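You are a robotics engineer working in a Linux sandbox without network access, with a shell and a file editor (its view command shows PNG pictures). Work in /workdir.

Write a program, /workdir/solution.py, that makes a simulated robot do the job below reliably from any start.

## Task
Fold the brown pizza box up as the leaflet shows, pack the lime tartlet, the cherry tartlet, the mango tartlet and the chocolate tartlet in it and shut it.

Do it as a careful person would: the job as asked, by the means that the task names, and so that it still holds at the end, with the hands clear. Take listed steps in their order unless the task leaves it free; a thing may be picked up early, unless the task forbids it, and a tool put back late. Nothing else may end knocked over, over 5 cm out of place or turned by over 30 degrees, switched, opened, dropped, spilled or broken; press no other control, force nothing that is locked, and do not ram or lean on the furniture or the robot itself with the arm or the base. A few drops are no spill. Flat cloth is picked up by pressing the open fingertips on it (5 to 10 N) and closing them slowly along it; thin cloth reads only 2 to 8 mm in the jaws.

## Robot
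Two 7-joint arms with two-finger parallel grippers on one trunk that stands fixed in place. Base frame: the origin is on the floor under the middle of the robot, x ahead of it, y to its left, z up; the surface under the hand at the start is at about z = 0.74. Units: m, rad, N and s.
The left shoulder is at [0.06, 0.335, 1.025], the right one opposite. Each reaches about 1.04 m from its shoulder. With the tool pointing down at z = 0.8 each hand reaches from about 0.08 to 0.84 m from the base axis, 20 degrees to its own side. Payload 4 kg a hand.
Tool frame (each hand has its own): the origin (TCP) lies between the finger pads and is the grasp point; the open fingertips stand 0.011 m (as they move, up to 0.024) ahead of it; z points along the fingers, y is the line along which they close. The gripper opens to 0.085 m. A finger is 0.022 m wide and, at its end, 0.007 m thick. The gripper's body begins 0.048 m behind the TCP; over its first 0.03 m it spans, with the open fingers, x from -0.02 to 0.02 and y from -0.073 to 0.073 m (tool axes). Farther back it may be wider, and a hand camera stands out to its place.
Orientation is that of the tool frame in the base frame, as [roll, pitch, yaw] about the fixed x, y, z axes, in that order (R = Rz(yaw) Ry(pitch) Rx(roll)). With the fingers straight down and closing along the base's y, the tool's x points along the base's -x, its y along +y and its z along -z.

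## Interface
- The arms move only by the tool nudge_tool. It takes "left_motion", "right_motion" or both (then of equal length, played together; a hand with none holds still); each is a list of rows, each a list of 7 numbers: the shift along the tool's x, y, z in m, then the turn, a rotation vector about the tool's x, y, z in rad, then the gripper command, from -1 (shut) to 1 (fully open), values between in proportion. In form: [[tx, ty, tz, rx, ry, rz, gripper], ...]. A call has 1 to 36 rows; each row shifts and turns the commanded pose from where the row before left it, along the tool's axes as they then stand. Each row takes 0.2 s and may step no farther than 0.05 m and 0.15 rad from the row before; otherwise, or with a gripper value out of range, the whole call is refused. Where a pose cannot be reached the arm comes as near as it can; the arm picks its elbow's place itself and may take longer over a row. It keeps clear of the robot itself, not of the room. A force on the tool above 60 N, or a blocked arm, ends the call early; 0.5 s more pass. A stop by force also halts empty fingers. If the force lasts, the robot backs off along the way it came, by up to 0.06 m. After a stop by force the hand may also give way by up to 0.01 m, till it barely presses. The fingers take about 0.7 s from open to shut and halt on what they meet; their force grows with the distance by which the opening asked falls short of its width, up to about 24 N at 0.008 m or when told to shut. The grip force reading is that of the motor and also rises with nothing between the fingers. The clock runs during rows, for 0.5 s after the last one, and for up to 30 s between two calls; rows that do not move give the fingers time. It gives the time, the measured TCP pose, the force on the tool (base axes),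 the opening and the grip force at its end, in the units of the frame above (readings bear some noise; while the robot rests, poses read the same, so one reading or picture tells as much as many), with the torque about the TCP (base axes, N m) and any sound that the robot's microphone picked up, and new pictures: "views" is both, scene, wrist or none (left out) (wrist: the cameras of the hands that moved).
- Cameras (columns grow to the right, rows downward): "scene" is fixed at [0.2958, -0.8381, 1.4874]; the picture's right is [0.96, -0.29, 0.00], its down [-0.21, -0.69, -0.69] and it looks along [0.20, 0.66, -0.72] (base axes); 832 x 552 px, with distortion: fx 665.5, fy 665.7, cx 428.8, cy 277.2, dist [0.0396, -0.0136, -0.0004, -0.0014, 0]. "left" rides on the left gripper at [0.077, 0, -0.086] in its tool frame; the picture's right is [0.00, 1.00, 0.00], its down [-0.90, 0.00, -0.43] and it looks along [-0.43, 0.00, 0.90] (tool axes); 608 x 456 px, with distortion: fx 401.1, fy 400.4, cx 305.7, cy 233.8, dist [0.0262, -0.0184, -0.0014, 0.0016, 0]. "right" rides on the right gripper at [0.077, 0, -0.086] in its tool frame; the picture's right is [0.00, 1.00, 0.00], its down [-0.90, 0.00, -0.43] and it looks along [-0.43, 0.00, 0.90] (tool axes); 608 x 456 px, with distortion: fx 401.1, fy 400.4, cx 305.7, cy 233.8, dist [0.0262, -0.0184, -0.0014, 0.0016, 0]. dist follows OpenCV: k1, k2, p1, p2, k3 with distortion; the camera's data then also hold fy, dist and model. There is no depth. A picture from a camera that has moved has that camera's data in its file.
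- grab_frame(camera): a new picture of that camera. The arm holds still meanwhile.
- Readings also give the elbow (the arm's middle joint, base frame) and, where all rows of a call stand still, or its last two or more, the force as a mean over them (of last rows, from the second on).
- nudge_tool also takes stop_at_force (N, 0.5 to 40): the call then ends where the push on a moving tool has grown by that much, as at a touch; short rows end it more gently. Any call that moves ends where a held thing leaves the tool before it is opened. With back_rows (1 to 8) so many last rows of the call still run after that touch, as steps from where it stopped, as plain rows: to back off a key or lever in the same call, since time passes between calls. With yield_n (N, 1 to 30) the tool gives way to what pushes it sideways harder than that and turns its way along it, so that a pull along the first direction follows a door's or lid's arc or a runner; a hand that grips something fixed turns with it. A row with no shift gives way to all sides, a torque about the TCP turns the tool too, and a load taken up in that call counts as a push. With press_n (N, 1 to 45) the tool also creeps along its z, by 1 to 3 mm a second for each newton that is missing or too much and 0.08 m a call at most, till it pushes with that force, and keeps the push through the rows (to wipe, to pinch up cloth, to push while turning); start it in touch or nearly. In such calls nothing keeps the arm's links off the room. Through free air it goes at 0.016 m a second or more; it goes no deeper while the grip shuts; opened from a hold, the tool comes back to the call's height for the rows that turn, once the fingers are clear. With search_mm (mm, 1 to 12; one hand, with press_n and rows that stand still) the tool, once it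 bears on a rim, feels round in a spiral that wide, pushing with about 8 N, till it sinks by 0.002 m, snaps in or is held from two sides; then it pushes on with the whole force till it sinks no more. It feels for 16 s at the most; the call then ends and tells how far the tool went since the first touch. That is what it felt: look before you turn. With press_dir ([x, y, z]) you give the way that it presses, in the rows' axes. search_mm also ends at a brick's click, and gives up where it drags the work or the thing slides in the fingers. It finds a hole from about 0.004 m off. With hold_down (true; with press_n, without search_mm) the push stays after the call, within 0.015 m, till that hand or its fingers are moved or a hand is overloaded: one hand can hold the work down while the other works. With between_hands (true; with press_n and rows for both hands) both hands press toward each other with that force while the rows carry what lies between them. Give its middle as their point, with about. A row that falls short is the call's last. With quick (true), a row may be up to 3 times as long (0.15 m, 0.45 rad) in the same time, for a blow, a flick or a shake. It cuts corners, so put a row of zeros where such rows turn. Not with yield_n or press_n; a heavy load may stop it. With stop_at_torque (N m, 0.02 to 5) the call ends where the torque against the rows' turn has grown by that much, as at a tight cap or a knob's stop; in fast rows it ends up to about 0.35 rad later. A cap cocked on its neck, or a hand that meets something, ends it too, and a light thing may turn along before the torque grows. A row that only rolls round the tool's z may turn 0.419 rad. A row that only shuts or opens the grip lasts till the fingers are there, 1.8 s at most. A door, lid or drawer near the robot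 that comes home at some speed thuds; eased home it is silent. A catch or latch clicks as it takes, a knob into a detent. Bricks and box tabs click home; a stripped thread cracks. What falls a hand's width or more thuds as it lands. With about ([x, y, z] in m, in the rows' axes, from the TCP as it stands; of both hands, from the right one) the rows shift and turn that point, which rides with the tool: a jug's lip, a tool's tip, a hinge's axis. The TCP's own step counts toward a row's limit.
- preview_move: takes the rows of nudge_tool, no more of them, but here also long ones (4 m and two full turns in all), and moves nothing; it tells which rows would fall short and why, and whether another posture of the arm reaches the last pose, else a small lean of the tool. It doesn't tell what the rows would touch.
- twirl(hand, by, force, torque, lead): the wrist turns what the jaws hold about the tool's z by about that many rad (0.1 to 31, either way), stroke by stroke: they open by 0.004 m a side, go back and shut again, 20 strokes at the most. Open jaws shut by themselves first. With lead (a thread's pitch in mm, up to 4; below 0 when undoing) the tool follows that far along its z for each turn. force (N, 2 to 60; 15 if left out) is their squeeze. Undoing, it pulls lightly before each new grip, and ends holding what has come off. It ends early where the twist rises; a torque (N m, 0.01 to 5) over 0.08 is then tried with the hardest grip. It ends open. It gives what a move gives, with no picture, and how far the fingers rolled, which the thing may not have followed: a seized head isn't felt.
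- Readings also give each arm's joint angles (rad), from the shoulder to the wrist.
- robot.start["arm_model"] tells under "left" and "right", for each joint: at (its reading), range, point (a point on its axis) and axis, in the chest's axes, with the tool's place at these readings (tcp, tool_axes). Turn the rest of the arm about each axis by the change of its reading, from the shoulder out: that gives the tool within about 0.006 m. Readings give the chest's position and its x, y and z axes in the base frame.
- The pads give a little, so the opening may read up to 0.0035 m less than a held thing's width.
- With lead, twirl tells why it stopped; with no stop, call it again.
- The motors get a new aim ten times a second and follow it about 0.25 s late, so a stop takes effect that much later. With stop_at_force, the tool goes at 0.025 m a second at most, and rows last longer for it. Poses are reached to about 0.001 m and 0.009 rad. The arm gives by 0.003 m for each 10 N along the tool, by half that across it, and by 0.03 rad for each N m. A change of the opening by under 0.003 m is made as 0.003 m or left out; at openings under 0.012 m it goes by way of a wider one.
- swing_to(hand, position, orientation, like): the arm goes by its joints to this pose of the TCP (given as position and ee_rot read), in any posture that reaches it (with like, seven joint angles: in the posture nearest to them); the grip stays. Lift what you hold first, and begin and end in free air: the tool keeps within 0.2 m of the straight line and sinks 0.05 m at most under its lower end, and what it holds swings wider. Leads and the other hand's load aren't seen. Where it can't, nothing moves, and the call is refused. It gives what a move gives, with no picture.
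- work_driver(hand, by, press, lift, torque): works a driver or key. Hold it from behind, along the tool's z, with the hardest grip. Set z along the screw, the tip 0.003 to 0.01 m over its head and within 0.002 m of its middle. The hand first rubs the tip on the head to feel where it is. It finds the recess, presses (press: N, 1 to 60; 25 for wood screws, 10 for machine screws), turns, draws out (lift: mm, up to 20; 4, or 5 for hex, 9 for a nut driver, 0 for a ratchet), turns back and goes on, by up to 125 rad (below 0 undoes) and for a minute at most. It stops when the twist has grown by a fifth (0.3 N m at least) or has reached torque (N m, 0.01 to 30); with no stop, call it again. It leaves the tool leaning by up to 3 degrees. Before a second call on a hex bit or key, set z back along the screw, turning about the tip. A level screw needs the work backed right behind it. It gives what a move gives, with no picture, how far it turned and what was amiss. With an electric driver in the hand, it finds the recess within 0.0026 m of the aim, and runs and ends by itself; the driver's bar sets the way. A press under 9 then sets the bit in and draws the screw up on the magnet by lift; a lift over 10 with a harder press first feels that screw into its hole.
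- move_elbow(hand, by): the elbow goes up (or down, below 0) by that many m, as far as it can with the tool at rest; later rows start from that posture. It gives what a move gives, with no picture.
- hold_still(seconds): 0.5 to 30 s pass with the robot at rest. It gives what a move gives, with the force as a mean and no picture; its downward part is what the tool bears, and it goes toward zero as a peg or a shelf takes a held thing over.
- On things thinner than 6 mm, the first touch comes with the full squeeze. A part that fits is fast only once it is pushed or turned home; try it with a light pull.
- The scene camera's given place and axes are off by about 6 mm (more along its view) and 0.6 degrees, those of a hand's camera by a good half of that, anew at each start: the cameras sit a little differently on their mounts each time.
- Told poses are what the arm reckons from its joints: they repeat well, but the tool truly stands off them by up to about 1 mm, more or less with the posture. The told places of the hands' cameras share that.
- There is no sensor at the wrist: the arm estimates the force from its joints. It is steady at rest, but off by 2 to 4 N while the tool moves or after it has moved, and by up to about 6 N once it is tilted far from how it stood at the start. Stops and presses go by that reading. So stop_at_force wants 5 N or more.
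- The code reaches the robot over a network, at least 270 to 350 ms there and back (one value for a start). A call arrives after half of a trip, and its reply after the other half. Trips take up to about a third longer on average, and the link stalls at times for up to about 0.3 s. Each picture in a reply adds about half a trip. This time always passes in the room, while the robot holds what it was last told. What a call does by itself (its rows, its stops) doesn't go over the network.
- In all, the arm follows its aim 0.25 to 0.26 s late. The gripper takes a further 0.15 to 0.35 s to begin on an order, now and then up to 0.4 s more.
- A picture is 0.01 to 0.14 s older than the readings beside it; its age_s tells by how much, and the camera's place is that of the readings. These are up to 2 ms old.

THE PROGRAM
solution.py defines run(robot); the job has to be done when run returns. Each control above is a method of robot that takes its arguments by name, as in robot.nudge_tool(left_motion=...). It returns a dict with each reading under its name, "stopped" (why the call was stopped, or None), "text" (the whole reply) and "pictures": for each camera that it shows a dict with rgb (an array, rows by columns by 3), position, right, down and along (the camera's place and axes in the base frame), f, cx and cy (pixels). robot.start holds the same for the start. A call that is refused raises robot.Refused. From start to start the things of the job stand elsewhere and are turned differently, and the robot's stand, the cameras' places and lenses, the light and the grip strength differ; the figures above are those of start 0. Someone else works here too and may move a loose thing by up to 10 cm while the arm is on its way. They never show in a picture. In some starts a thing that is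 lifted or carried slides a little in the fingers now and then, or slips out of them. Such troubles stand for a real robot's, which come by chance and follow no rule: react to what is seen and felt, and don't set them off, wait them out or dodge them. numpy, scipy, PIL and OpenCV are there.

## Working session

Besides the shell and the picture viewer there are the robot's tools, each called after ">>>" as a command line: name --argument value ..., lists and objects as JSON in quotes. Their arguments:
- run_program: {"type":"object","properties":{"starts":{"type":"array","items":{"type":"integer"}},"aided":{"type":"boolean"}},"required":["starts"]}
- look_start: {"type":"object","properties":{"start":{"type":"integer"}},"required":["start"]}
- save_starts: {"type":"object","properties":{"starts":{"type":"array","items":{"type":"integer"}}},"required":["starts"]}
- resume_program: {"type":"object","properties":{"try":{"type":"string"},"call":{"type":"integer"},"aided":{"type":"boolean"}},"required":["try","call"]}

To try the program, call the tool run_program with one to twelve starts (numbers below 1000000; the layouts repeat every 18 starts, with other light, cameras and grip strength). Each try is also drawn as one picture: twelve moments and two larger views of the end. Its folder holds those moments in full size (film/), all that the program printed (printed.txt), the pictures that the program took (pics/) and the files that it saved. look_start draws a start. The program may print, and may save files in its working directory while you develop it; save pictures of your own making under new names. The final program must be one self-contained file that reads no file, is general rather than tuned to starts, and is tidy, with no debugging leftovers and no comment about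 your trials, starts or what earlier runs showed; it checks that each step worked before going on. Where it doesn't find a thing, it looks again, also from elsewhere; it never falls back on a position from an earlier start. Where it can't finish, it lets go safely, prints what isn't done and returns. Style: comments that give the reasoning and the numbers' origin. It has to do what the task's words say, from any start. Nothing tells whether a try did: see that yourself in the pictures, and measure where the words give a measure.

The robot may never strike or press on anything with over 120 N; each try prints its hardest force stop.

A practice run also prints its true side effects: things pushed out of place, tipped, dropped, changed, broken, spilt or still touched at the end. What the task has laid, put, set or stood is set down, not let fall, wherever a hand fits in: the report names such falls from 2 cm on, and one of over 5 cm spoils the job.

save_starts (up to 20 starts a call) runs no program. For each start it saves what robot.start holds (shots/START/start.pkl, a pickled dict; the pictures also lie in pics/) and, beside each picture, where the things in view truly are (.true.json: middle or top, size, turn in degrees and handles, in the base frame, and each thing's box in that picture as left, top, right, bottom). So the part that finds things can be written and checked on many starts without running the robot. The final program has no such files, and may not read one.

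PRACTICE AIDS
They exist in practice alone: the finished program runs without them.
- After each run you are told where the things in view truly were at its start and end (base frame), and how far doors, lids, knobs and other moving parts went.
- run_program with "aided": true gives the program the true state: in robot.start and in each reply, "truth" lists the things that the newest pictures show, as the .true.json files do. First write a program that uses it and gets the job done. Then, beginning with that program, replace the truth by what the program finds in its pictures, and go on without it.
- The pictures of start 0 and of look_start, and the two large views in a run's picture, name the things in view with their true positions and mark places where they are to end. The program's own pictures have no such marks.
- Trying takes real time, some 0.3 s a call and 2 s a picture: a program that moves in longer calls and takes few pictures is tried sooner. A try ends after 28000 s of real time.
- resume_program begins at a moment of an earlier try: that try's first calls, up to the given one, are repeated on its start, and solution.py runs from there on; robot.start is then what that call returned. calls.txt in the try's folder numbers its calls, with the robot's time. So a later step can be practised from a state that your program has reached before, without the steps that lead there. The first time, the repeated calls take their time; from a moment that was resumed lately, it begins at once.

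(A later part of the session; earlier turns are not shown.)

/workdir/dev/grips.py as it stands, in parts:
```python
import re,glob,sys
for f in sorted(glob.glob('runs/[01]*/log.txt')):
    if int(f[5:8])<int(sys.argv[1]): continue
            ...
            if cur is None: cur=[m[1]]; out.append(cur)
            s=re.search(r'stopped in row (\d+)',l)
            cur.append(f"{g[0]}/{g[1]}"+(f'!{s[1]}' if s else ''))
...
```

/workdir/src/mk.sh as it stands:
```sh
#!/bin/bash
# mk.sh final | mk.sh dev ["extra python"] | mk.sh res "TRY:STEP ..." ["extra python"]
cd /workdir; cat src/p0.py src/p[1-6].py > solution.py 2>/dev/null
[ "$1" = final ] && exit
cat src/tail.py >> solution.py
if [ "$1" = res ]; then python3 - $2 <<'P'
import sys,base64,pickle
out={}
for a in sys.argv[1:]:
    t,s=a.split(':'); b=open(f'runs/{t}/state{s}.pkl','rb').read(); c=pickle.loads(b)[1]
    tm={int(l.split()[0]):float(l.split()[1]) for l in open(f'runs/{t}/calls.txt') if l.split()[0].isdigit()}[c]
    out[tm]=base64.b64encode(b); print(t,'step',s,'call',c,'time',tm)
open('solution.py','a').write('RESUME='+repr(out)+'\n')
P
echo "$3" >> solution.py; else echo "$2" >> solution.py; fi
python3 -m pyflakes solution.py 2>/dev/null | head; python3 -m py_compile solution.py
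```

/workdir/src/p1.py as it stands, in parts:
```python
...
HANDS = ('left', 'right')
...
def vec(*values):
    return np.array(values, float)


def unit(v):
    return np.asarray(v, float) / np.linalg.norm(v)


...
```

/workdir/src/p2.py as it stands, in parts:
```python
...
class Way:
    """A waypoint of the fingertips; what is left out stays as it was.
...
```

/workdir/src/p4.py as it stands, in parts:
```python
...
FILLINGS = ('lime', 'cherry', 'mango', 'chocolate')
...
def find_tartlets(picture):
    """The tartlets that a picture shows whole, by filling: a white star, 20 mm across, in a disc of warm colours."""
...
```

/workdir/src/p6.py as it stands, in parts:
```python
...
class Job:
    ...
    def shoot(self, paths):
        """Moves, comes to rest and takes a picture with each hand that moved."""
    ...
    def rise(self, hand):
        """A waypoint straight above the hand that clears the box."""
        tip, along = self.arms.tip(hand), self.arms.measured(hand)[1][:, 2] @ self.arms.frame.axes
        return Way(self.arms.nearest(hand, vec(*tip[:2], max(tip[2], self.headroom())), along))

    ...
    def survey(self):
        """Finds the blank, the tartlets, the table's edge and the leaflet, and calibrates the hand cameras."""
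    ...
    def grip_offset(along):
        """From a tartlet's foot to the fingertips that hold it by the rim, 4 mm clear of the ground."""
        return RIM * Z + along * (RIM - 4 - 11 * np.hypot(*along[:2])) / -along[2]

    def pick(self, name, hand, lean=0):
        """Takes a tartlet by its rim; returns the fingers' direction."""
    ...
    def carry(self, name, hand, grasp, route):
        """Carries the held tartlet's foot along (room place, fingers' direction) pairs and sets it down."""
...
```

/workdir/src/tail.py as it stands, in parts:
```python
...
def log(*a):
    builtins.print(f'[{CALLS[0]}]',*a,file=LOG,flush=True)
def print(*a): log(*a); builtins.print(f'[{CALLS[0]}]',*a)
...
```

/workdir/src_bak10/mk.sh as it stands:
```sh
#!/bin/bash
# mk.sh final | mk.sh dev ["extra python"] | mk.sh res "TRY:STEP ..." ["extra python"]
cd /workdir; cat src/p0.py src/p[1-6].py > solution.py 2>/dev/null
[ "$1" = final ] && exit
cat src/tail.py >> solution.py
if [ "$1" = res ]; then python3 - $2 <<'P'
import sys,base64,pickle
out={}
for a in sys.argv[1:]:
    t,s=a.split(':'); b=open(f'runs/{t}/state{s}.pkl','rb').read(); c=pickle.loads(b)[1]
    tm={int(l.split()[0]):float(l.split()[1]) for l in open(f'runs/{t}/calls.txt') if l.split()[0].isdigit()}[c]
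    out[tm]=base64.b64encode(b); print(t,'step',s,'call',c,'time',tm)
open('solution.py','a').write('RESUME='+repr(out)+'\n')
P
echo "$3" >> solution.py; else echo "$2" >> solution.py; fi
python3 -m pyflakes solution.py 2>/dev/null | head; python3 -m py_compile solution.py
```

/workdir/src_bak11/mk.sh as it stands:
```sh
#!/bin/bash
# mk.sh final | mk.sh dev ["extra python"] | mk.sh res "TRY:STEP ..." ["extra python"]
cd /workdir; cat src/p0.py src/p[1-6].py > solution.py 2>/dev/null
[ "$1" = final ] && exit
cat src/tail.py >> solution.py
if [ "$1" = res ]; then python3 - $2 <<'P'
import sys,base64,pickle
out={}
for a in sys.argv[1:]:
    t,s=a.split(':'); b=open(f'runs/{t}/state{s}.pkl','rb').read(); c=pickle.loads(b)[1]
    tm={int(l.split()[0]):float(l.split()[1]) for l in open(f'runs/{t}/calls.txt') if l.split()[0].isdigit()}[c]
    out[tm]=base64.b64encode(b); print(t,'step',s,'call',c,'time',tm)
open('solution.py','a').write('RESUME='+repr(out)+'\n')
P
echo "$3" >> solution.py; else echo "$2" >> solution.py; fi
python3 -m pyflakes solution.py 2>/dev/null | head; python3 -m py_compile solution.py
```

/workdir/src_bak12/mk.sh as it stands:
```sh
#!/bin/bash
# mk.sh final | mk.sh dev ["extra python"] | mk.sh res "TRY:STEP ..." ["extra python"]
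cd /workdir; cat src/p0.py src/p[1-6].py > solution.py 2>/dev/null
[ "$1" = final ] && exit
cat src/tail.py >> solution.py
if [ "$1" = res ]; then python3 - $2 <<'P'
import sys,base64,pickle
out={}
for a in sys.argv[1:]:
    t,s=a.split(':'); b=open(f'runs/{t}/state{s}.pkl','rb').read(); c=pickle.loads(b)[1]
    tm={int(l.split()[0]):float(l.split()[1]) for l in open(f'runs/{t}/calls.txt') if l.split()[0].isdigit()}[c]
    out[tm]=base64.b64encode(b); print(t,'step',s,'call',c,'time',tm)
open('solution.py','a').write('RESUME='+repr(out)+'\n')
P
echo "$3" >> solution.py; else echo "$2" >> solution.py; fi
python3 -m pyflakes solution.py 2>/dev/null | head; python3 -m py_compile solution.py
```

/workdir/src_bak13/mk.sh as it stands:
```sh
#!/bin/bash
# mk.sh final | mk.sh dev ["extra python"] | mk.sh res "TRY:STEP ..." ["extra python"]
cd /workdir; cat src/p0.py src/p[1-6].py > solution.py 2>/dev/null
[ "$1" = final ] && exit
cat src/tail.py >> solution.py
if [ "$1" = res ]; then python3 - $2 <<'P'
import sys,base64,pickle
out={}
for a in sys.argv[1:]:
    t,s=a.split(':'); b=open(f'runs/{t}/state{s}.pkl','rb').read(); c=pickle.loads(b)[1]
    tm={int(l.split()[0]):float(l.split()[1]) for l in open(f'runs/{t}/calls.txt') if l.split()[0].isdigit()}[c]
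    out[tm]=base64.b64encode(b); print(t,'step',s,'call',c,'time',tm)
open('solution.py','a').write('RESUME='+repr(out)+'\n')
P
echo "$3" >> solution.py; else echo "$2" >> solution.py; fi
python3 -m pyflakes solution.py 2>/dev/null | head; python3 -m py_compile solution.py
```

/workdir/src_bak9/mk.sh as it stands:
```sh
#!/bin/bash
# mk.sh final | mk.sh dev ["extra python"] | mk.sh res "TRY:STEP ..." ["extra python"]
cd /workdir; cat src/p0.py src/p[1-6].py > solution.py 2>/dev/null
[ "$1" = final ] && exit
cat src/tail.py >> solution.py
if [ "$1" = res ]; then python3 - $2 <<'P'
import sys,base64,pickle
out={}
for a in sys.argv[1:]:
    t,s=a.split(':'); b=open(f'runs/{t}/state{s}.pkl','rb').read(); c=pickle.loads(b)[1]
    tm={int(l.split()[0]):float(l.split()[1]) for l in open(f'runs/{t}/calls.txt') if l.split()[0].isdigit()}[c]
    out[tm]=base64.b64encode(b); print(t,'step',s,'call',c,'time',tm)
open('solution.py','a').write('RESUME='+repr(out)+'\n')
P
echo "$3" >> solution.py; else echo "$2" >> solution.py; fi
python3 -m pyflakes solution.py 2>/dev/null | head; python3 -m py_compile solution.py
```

View /workdir/runs/103_start255/film.png

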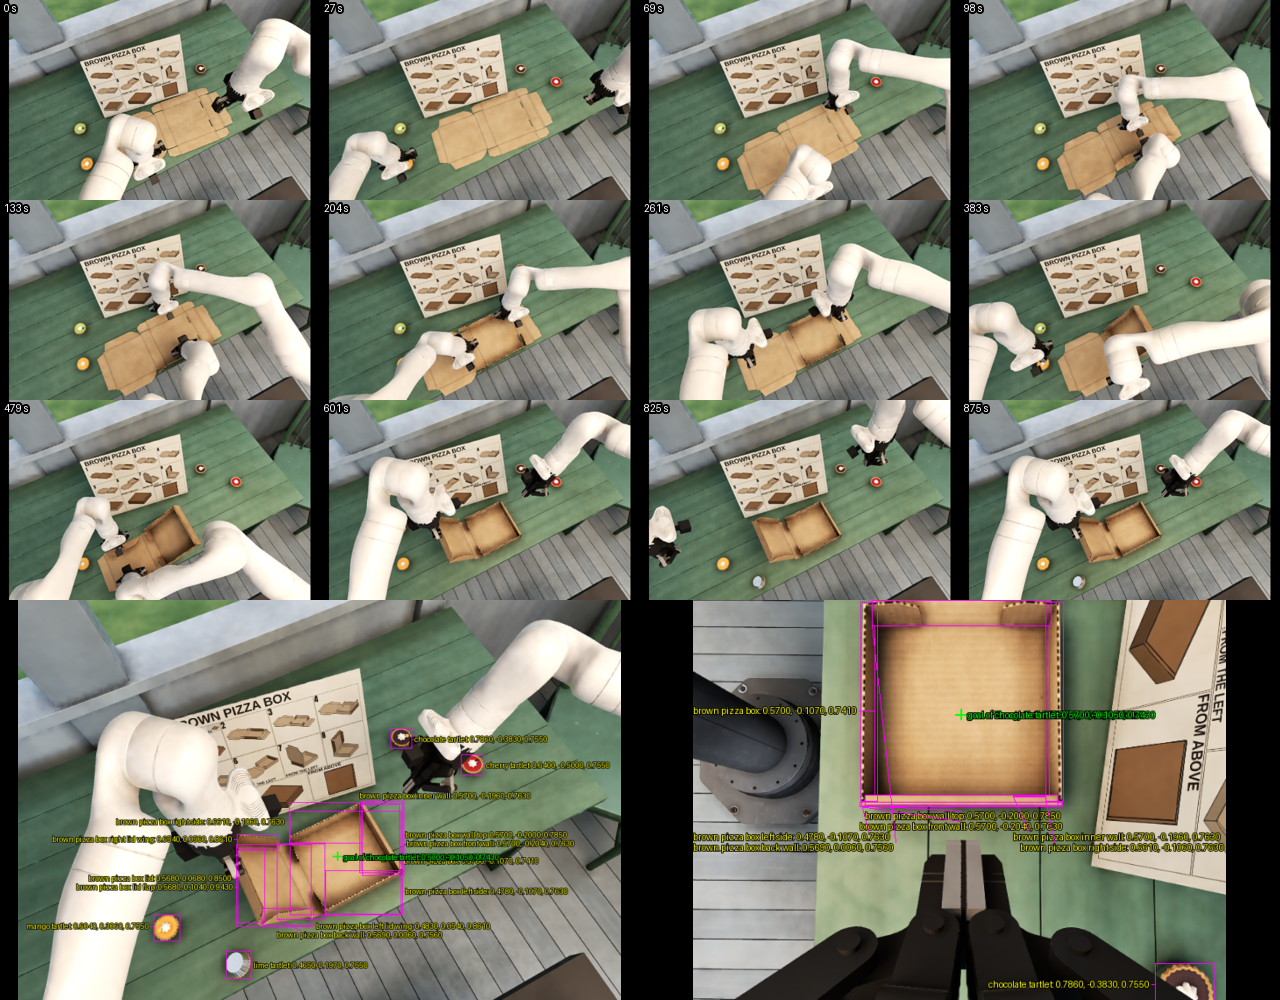

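```bash
cd /workdir; cat src/p4.py; sed -n 1,110p src/p3.py
```

```text
# --------------------------------------------------------------------------- the table and the tartlets

CELL = 2.0              # mm, of the maps seen from above
GRID = np.stack(np.meshgrid(np.arange(200, 960, CELL), np.arange(-660, 660, CELL), [0.0], indexing='ij'), -1)[:, :, 0]
RIM = 19.0              # height of a tartlet's rim; it is 54 mm across there and 30 mm high in all
FILLINGS = ('lime', 'cherry', 'mango', 'chocolate')


def ring(inner, outer):
    """A filter that gives the mean over a ring (mm)."""
    reach = np.arange(-int(outer / CELL), int(outer / CELL) + 1) * CELL
    radius = np.hypot(*np.meshgrid(reach, reach))
    mask = (radius >= inner) & (radius <= outer)
    return (mask / mask.sum()).astype(np.float32)


def mean_over(layer, inner, outer):
    return cv2.filter2D(layer.astype(np.float32), -1, ring(inner, outer), borderType=cv2.BORDER_CONSTANT)


def filling_of(rgb, distance):
    """Names a filling by its colour, in shares of the cream's brightness; `distance` is from the middle."""
    rgb = rgb / np.percentile(rgb[distance < 12, 0], 80)
    red, green, blue = np.median(rgb[(distance > 13) & (distance < 19)], 0)
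    if green - blue < 0.23:     # 0.05 for the dark fillings, 0.43 for the light ones
        return 'cherry' if 2 * red - green > 1 else 'chocolate'     # 1.4 and 0.5
    # A bright picture turns both light ones the same yellow, but the lime's leaf stays green.
    red, green, blue = rgb[distance < 19].T
    return 'lime' if np.percentile(green - np.maximum(red, blue), 98) > 0.07 else 'mango'


def find_tartlets(picture):
    """The tartlets that a picture shows whole, by filling: a white star, 20 mm across, in a disc of warm colours."""
    pixels = picture.project(GRID + RIM * Z)
    rgb, warm = picture.at(picture.rgb, pixels), np.clip(picture.at(picture.warmth, pixels) / 0.2 - 0.4, 0, 1)
    seen = picture.at(picture.clear, pixels) > 0.99
    # Seen at a slant the cream, which stands above the rim, would seem to lie farther from the camera.
    pixels = picture.project(GRID + (RIM + 4) * Z)
    cream = ((picture.at(picture.warmth, pixels) < 0.25)
             & (picture.at(picture.rgb.min(2), pixels) > 1.25 * mean_over(rgb.min(2), 13, 20)))
    # A clear star scores 0.9 and the leaflet's drawings up to 0.6. A slant blurs a star down to 0.5; then the
    # disc's outline has to show too, which it does on the table though not on card.
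    star = mean_over(cream, 0, 9) - 2 * mean_over(cream, 13, 20)
    disc = mean_over(warm, 21, 26) - mean_over(warm, 29, 34)
    likely = (star > 0.72) | ((cv2.dilate(star, np.ones((5, 5))) > 0.4) & (disc > 0.38))
    likely &= (mean_over(warm > 0.35, 13, 24) > 0.85) & (mean_over(seen, 0, 27) > 0.97)
    score = likely * np.maximum(star, 2 * disc)
    found = {}
    while score.max() > 0:
        distance = np.linalg.norm(GRID - GRID.reshape(-1, 3)[score.argmax()], axis=2)
        found.setdefault(filling_of(rgb, distance), GRID[(distance < 7) & (score > 0.85 * score.max())].mean(0))
        score[distance < 40] = 0
    return found


class Table:
    """What the pictures show of the table top around the box."""

    def __init__(self, pictures, box, tartlets):
        top, other = np.zeros((2, *GRID.shape[:2]), bool)
        for picture in pictures:
            pixels = picture.project(GRID)
            hidden = cv2.dilate(picture.silhouette(box.corners()), np.ones((9, 9), np.uint8)) > 0
            top |= picture.at(picture.table, pixels) > 0.5
            other |= picture.at(picture.clear & ~hidden, pixels) > 0.99
        # The means bridge the dark joints between the boards.
        top = mean_over(top, 0, 10) > 0.5
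        other = mean_over(other & ~top, 0, 6) > 0.9
        for place in tartlets.values():
            distance = np.linalg.norm(GRID - place, axis=2)
            top, other = top | (distance < 45), other & (distance > 55)
        self.top, x = top, GRID[:, 0, 0]
        # The near edge runs along y, where "other" gives way to table; the leaflet stands beyond the box.
        ahead = np.abs(GRID[0, :, 1]) < 300
        turn = np.cumsum((other[:, ahead].sum(1) - top[:, ahead].sum(1)) * (x < 560))
        self.edge = x[np.flatnonzero(turn == turn.max())[-1]] + CELL / 2
        self.leaflet = GRID[other & (GRID[..., 0] > self.edge + 150)]


# --------------------------------------------------------------------------- the box

# The box frame has its origin in the middle of the floor, y toward the lid and x away from the robot.
# All sizes were measured on the flat blank, in mm.
CARD = 2.5              # thickness
MID = 1.3               # height of the creases' axes


def mirrored(half):
    return half + [(-x, y) for x, y in reversed(half)]


# name: (parent, a point of the crease, direction from the crease to the free edge, outline on the flat blank)
# The box can rock on the crease between the floor and the back wall, so both their angles count from the table.
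PANELS = {
    'floor': (None, (0, 96.8), -Y, mirrored([(91.4, -96.6), (91.4, 96.8)])),
    'front': ('floor', (0, -96.6), -Y, mirrored([(93, -96.6), (93, -139.5)])),
    'top': ('front', (0, -139.5), -Y, mirrored([(89, -139.5), (89, -146.4)])),
    'inner': ('top', (0, -146.4), -Y, mirrored([(88.5, -146.4), (85.7, -188), (68, -188), (66, -191),
                                                (35, -191), (33, -188)])),
    'back': (None, (0, 96.8), Y, mirrored([(91.4, 96.8), (91.4, 139.8)])),
    'lid': ('back', (0, 139.8), Y, mirrored([(88, 139.8), (88, 322.7)])),
    'flap': ('lid', (0, 322.7), Y, mirrored([(82.5, 322.7), (71, 357.7)])),
}
SIDES = {-1: 'near', 1: 'far'}
for sign, word in SIDES.items():
    for name, parent, crease, out, outline in (
            ('side', 'floor', (91.4, 0), sign * X, [(91.4, -93.3), (134.7, -93.3), (134.7, 93.3), (91.4, 93.3)]),
            ('front ear', word + ' side', (0, -93.3), -Y,
             [(94.5, -93.3), (132.7, -93.3), (132.7, -131), (122.5, -150), (94.5, -150)]),
            ('back ear', word + ' side', (0, 93.3), Y,
             [(94.5, 93.3), (132.7, 93.3), (132.7, 123.5), (123.5, 143.3), (94.5, 143.3)]),
            ('wing', 'lid', (87, 0), sign * X,
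             [(87, 144), (100, 150), (114, 165), (122.5, 184), (122.5, 302.5), (87, 315.5)])):
        PANELS[word + ' ' + name] = (parent, (sign * crease[0], crease[1]), out, [(sign * x, y) for x, y in outline])


class Box:
    """Where the box lies (a Frame) and how far each crease is folded (degrees)."""

    def __init__(self, frame, folds=None):
        self.frame, self.folds = frame, dict(folds or dict.fromkeys(PANELS, 0.0))

    def values(self, names):
        return np.r_[self.frame.pose, [self.folds[name] for name in names]]

    def with_values(self, names, values):
        return Box(Frame(*values[:3], self.frame.hand), {**self.folds, **dict(zip(names, values[3:]))})

    def slope(self):
        """How far the lid has come over: 0 when it lies flat, 180 when it is shut."""
        return self.folds['back'] + self.folds['lid']

    def height(self):
        return np.concatenate(self.corners(), 1)[..., 2].max()

    def corners(self):
        """For each panel its corners in the room: [outer or inner face, corner, xyz]."""
        placed, corners = {None: (self.frame.axes, self.frame.origin)}, []
        for name, (parent, crease, out, outline) in PANELS.items():
            (turn, shift), pivot = placed[parent], vec(*crease, MID)
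            fold = turned(vec(out[1], -out[0], 0), self.folds[name])
            turn, shift = placed[name] = turn @ fold, shift + turn @ (pivot - fold @ pivot)
            corners.append(np.array([[(x, y, z) for x, y in outline] for z in (0, CARD)]) @ turn.T + shift)
        return corners


# --------------------------------------------------------------------------- pictures

# What one of a hand's own fingers hides of its picture (px) when shut and when open, with a margin for the
# camera's mounting. The other finger is its mirror image.
SHUT_FINGER = np.array([(-20, 456), (150, 340), (225, 340), (240, 282), (268, 266), (304, 266), (304, 456)])
OPEN_FINGER = np.array([(-20, 456), (-20, 410), (55, 350), (120, 285), (185, 285), (185, 380), (160, 456)])


class Picture:
    """A picture with its camera, sorted into card, table and the rest."""

    def __init__(self, data, mount, shut=True):
        self.data, self.mount = data, mount
        self.rgb = cv2.GaussianBlur(np.asarray(data['rgb'], np.float32), (0, 0), 0.7)
        self.position = in_mm(data['position'])
        self.axes = np.column_stack([data['right'], data['down'], data['along']])
        finger = cv2.fillPoly(np.zeros(self.rgb.shape[:2], np.uint8), [SHUT_FINGER if shut else OPEN_FINGER], 1)
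        self.clear = (finger | finger[:, ::-1]) == 0
        # Logs of colours' ratios don't depend on the light's strength. The table has as much red as blue, so
        # balancing those on it removes the colour cast. Card is then 0.3 to 0.6 warm and paper up to 0.15.
        warmth, green = self.tints(1)
        table = (green > 0.1) & (green - warmth / 2 > 0.05) & self.clear
        cast, level = (np.median(warmth[table]), np.median(green[table])) if table.any() else (0, 0.2)
        self.warmth, green = self.tints(np.exp(cast * vec(-0.5, 0, 0.5)))
        self.card = (self.warmth > 0.21) & (green < 0.16)
        self.table = (green > 0.45 * level) & ~self.card & self.clear      # glare halves its green at worst

    def tints(self, gains):
        """How warm (red against blue) and how green each pixel is; the offset calms the noise in the dark."""
        red, green, blue = np.moveaxis(np.log(self.rgb * gains + 12), 2, 0)
        # Where a bright picture clips the red, it is put as far above green as green is above blue, as in card.
        red = np.where(self.rgb[..., 0] > 247, np.maximum(red, 2 * green - blue), red)
        return red - blue, green - (red + blue) / 2

    def project(self, points, mount=None):
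        """Pixels of room points. `mount` is the camera's true shift (mm) and turn (mrad) in its told axes."""
        mount = self.mount if mount is None else mount
        seen = ((points - self.position) @ self.axes - mount[:3]) @ cv2.Rodrigues(mount[3:] / 1000)[0]
        # Far outside the view the lens's polynomial turns back on itself, hence the limits.
        x, y = np.moveaxis(np.clip(seen[..., :2] / np.maximum(seen[..., 2:], 10), -30, 30), -1, 0)
        k1, k2, p1, p2, _ = self.data['dist']
        square = np.minimum(x * x + y * y, 1.2)
```

```bash
cd /workdir; ls runs/103_start255/pics | grep png | sed -n '95,140p' | tr '\n' ' '; grep -n "" runs/103_start255/calls.txt | sed -n '157,178p' | cut -c1-150; cat dev/mont.py
```

```text
260_left.png 260_right.png 261_left.png 261_right.png 262_left.png 262_right.png 263_left.png 263_right.png 265_left.png 265_right.png 267_left.png 269_left.png 269_right.png 271_left.png 271_right.png 272_left.png 272_right.png 273_left.png 273_right.png 274_left.png 274_right.png 276_left.png 276_right.png 278_left.png 280_left.png 280_right.png 281_left.png 281_right.png 282_left.png 282_right.png 283_left.png 283_right.png 285_left.png 285_right.png 157:157 605.9 s nudge_tool
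158:158 611.3 s nudge_tool
159:159 613.6 s nudge_tool
160:160 616.6 s nudge_tool
161:161 618.6 s nudge_tool
162:162 619.9 s hold_still
163:163 624.5 s nudge_tool
164:164 626.5 s nudge_tool
165:165 627.8 s hold_still
166:166 629.5 s nudge_tool
167:167 630.9 s nudge_tool
168:168 634.9 s nudge_tool
169:169 640.0 s nudge_tool
170:170 644.8 s nudge_tool
171:171 647.8 s nudge_tool
172:172 651.4 s nudge_tool
173:173 654.8 s nudge_tool
174:174 658.4 s nudge_tool
175:175 661.9 s nudge_tool
176:176 665.3 s nudge_tool
177:177 668.1 s nudge_tool
178:178 669.5 s nudge_tool
import sys,glob
from PIL import Image, ImageDraw
# usage: mont.py out cols scale files...
out,cols,sc=sys.argv[1],int(sys.argv[2]),float(sys.argv[3]); fs=sys.argv[4:]
ims=[Image.open(f).convert('RGB') for f in fs]
W=int(max(i.width for i in ims)*sc);H=int(max(i.height for i in ims)*sc)
im=Image.new('RGB',(W*cols,H*((len(fs)+cols-1)//cols)))
for i,(f,a) in enumerate(zip(fs,ims)):
    a=a.resize((int(a.width*sc),int(a.height*sc)),Image.LANCZOS); ImageDraw.Draw(a).text((3,3),f.split('/')[-1],fill=(255,255,0))
    im.paste(a,((i%cols)*W,(i//cols)*H))
im.save(out)
```

```bash
cd /workdir; P=runs/103_start255/pics; ls $P | grep png | sed -n '70,96p' | tr '\n' ' '; python3 dev/mont.py /tmp/m.png 3 0.75 $P/245_left.png $P/256_left.png $P/259_left.png $P/260_left.png $P/261_left.png $P/262_left.png 2>&1 | tail -1
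```

```text
238_right.png 239_left.png 239_right.png 240_left.png 240_right.png 241_left.png 241_right.png 243_left.png 243_right.png 246_left.png 248_left.png 248_right.png 249_left.png 249_right.png 250_left.png 250_right.png 251_left.png 251_right.png 252_left.png 252_right.png 254_left.png 254_right.png 256_left.png 259_left.png 259_right.png 260_left.png 260_right.png FileNotFoundError: [Errno 2] No such file or directory: 'runs/103_start255/pics/245_left.png'
```

```bash
cd /workdir; P=runs/103_start255/pics; python3 dev/mont.py /tmp/m.png 3 0.75 $P/243_left.png $P/246_left.png $P/248_left.png $P/249_left.png $P/250_left.png $P/251_left.png; ls $P | head -5; ls $P | wc -l
```

```text
000_left.json
000_left.png
000_right.json
000_right.png
000_scene.json
256
```

View /tmp/m.png

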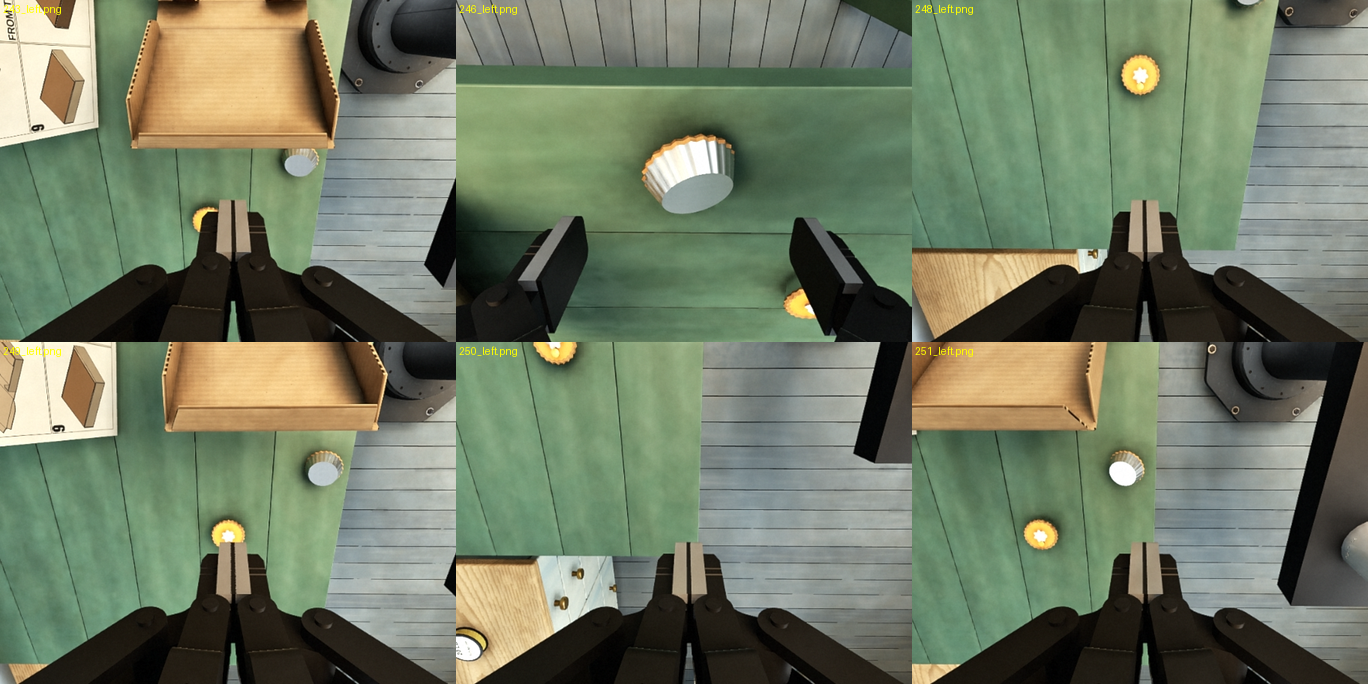

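```bash
cd /workdir; for f in runs/0[6-9]*/log.txt runs/10*/log.txt; do grep -H -E "carry<.*(held thing)|slipped out" $f | sed -e 's/runs\///; s/\/log.txt//; s/F\[[^]]*\]//g; s/stopped in/|/; s/: the held.*//' | cut -c1-150; done; grep -l "held thing left" runs/09[05]*/printed.txt
```

```text
071_start11:[145] 540s carry<pack_one:853 l[430.5 430.4 259.7]  r[587.9  33.5   9.6]  g51.2/2.2 | row 7 (right hand)
072_start23:[171] 623s carry<pack_one:875 l[488.4 272.7  17.4]  g50.0/0.6 r[ 430.6 -430.3  260.9]  | row 15 (left hand)
072_start23:[213] 749s carry<pack_one:875 l[431.2 431.4 260.7]  g63.4/0.1 r[ 548.  -219.    56.3]  g50.4/0.0 | row 15 (right hand)
072_start26:[174] 634s carry<pack_one:875 l[430.3 431.1 259.9]  g62.7/0.1 r[ 499.5 -249.1   55.5]  g49.0/0.1 | row 17 (right hand)
072_start30:[187] 691s carry<pack_one:875 l[429.9 431.4 260. ]  g62.8/0.0 r[ 615.4 -141.    55.2]  g49.9/0.0 | row 22 (right hand)
075_start31:[170] 620s carry<pack_one:889 l[689.4 309.9  25.3]  g50.3/1.2 r[ 430.  -430.   259.5]  | row 8 (left hand)
075_start48:[203] 704s carry<pack_one:889 l[430.7 430.1 258.7]  r[ 599.3 -431.5   22.6]  g50.8/0.1 | row 5 (right hand)
089_start42:[200] 766s carry<pack_one:915 l[430.1 430.6 259. ]  r[ 538.4 -246.2   69.2]  g51.3/0.1 | row 19 (right hand)
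089_start44:[193] 745s carry<pack_one:915 l[429.4 429.9 260.5]  r[ 548.2 -344.8   21.9]  g50.8/0.0 | row 10 (right hand)
089_start47:[167]   trouble: the cherry tartlet slipped out
091_start198:[168]   trouble: the lime tartlet slipped out
094_start228:[196] 739s carry<pack_one:918 l[428.9 430.  259.5]  r[ 497.4 -217.6   69.2]  g50.4/0.0 | row 19 (right hand)
103_start254:[151] 589s carry<pack_one:928 l[356.8 226.6  25. ]  g47.5/0.0 r[ 429.3 -429.7  260.6]  | row 17 (left hand)
103_start255:[163] 624s carry<pack_one:928 l[455.  194.5  54.6]  g47.7/0.1 r[ 430.4 -429.7  261. ]  | row 18 (left hand)
runs/090_start202/printed.txt
runs/095_start245/printed.txt
runs/095_start248/printed.txt
runs/095_start249/printed.txt
```

```bash
cd /workdir; cat > dev/s1.py <<'E'
def EXP(job,first):
    job.survey(); a=job.arms; gone=set()
    for rnd in range(2):
      for name in FILLINGS:
        if name in gone: continue
        h='left' if job.tartlets[name][1]>0 else 'right'
        try: grasp=job.pick(name,h)
        except Trouble as t: log('RES pick',name,t); continue
        p=job.tartlets[name]; al=grasp[0]; d=-unit(p*vec(1,0,0))*45
        try: job.carry(name,h,grasp,[(p+65*Z,al)]+[(p+65*Z+d,al),(p+65*Z,al)]*5+[(p,al)])
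        except Trouble as t:
            q=job.tartlets[name]; seen=find_tartlets(job.shoot({h:[Way(q+job.grip_offset(al)+70*Z,gap=85)]})[0]).get(name)
            builtins.print('SLIP',name,str(t)[20:42],'NOT SEEN' if seen is None else (seen-q)[:2]); 
            if seen is None: gone.add(name)
    job.shoot({h:[job.rise(h),Way(vec(330,(1 if h=='left' else -1)*500,300),-Z,-X,0)] for h in HANDS})
    return False
E
src/mk.sh dev "$(cat dev/s1.py)"
```

```text
(no output)
```

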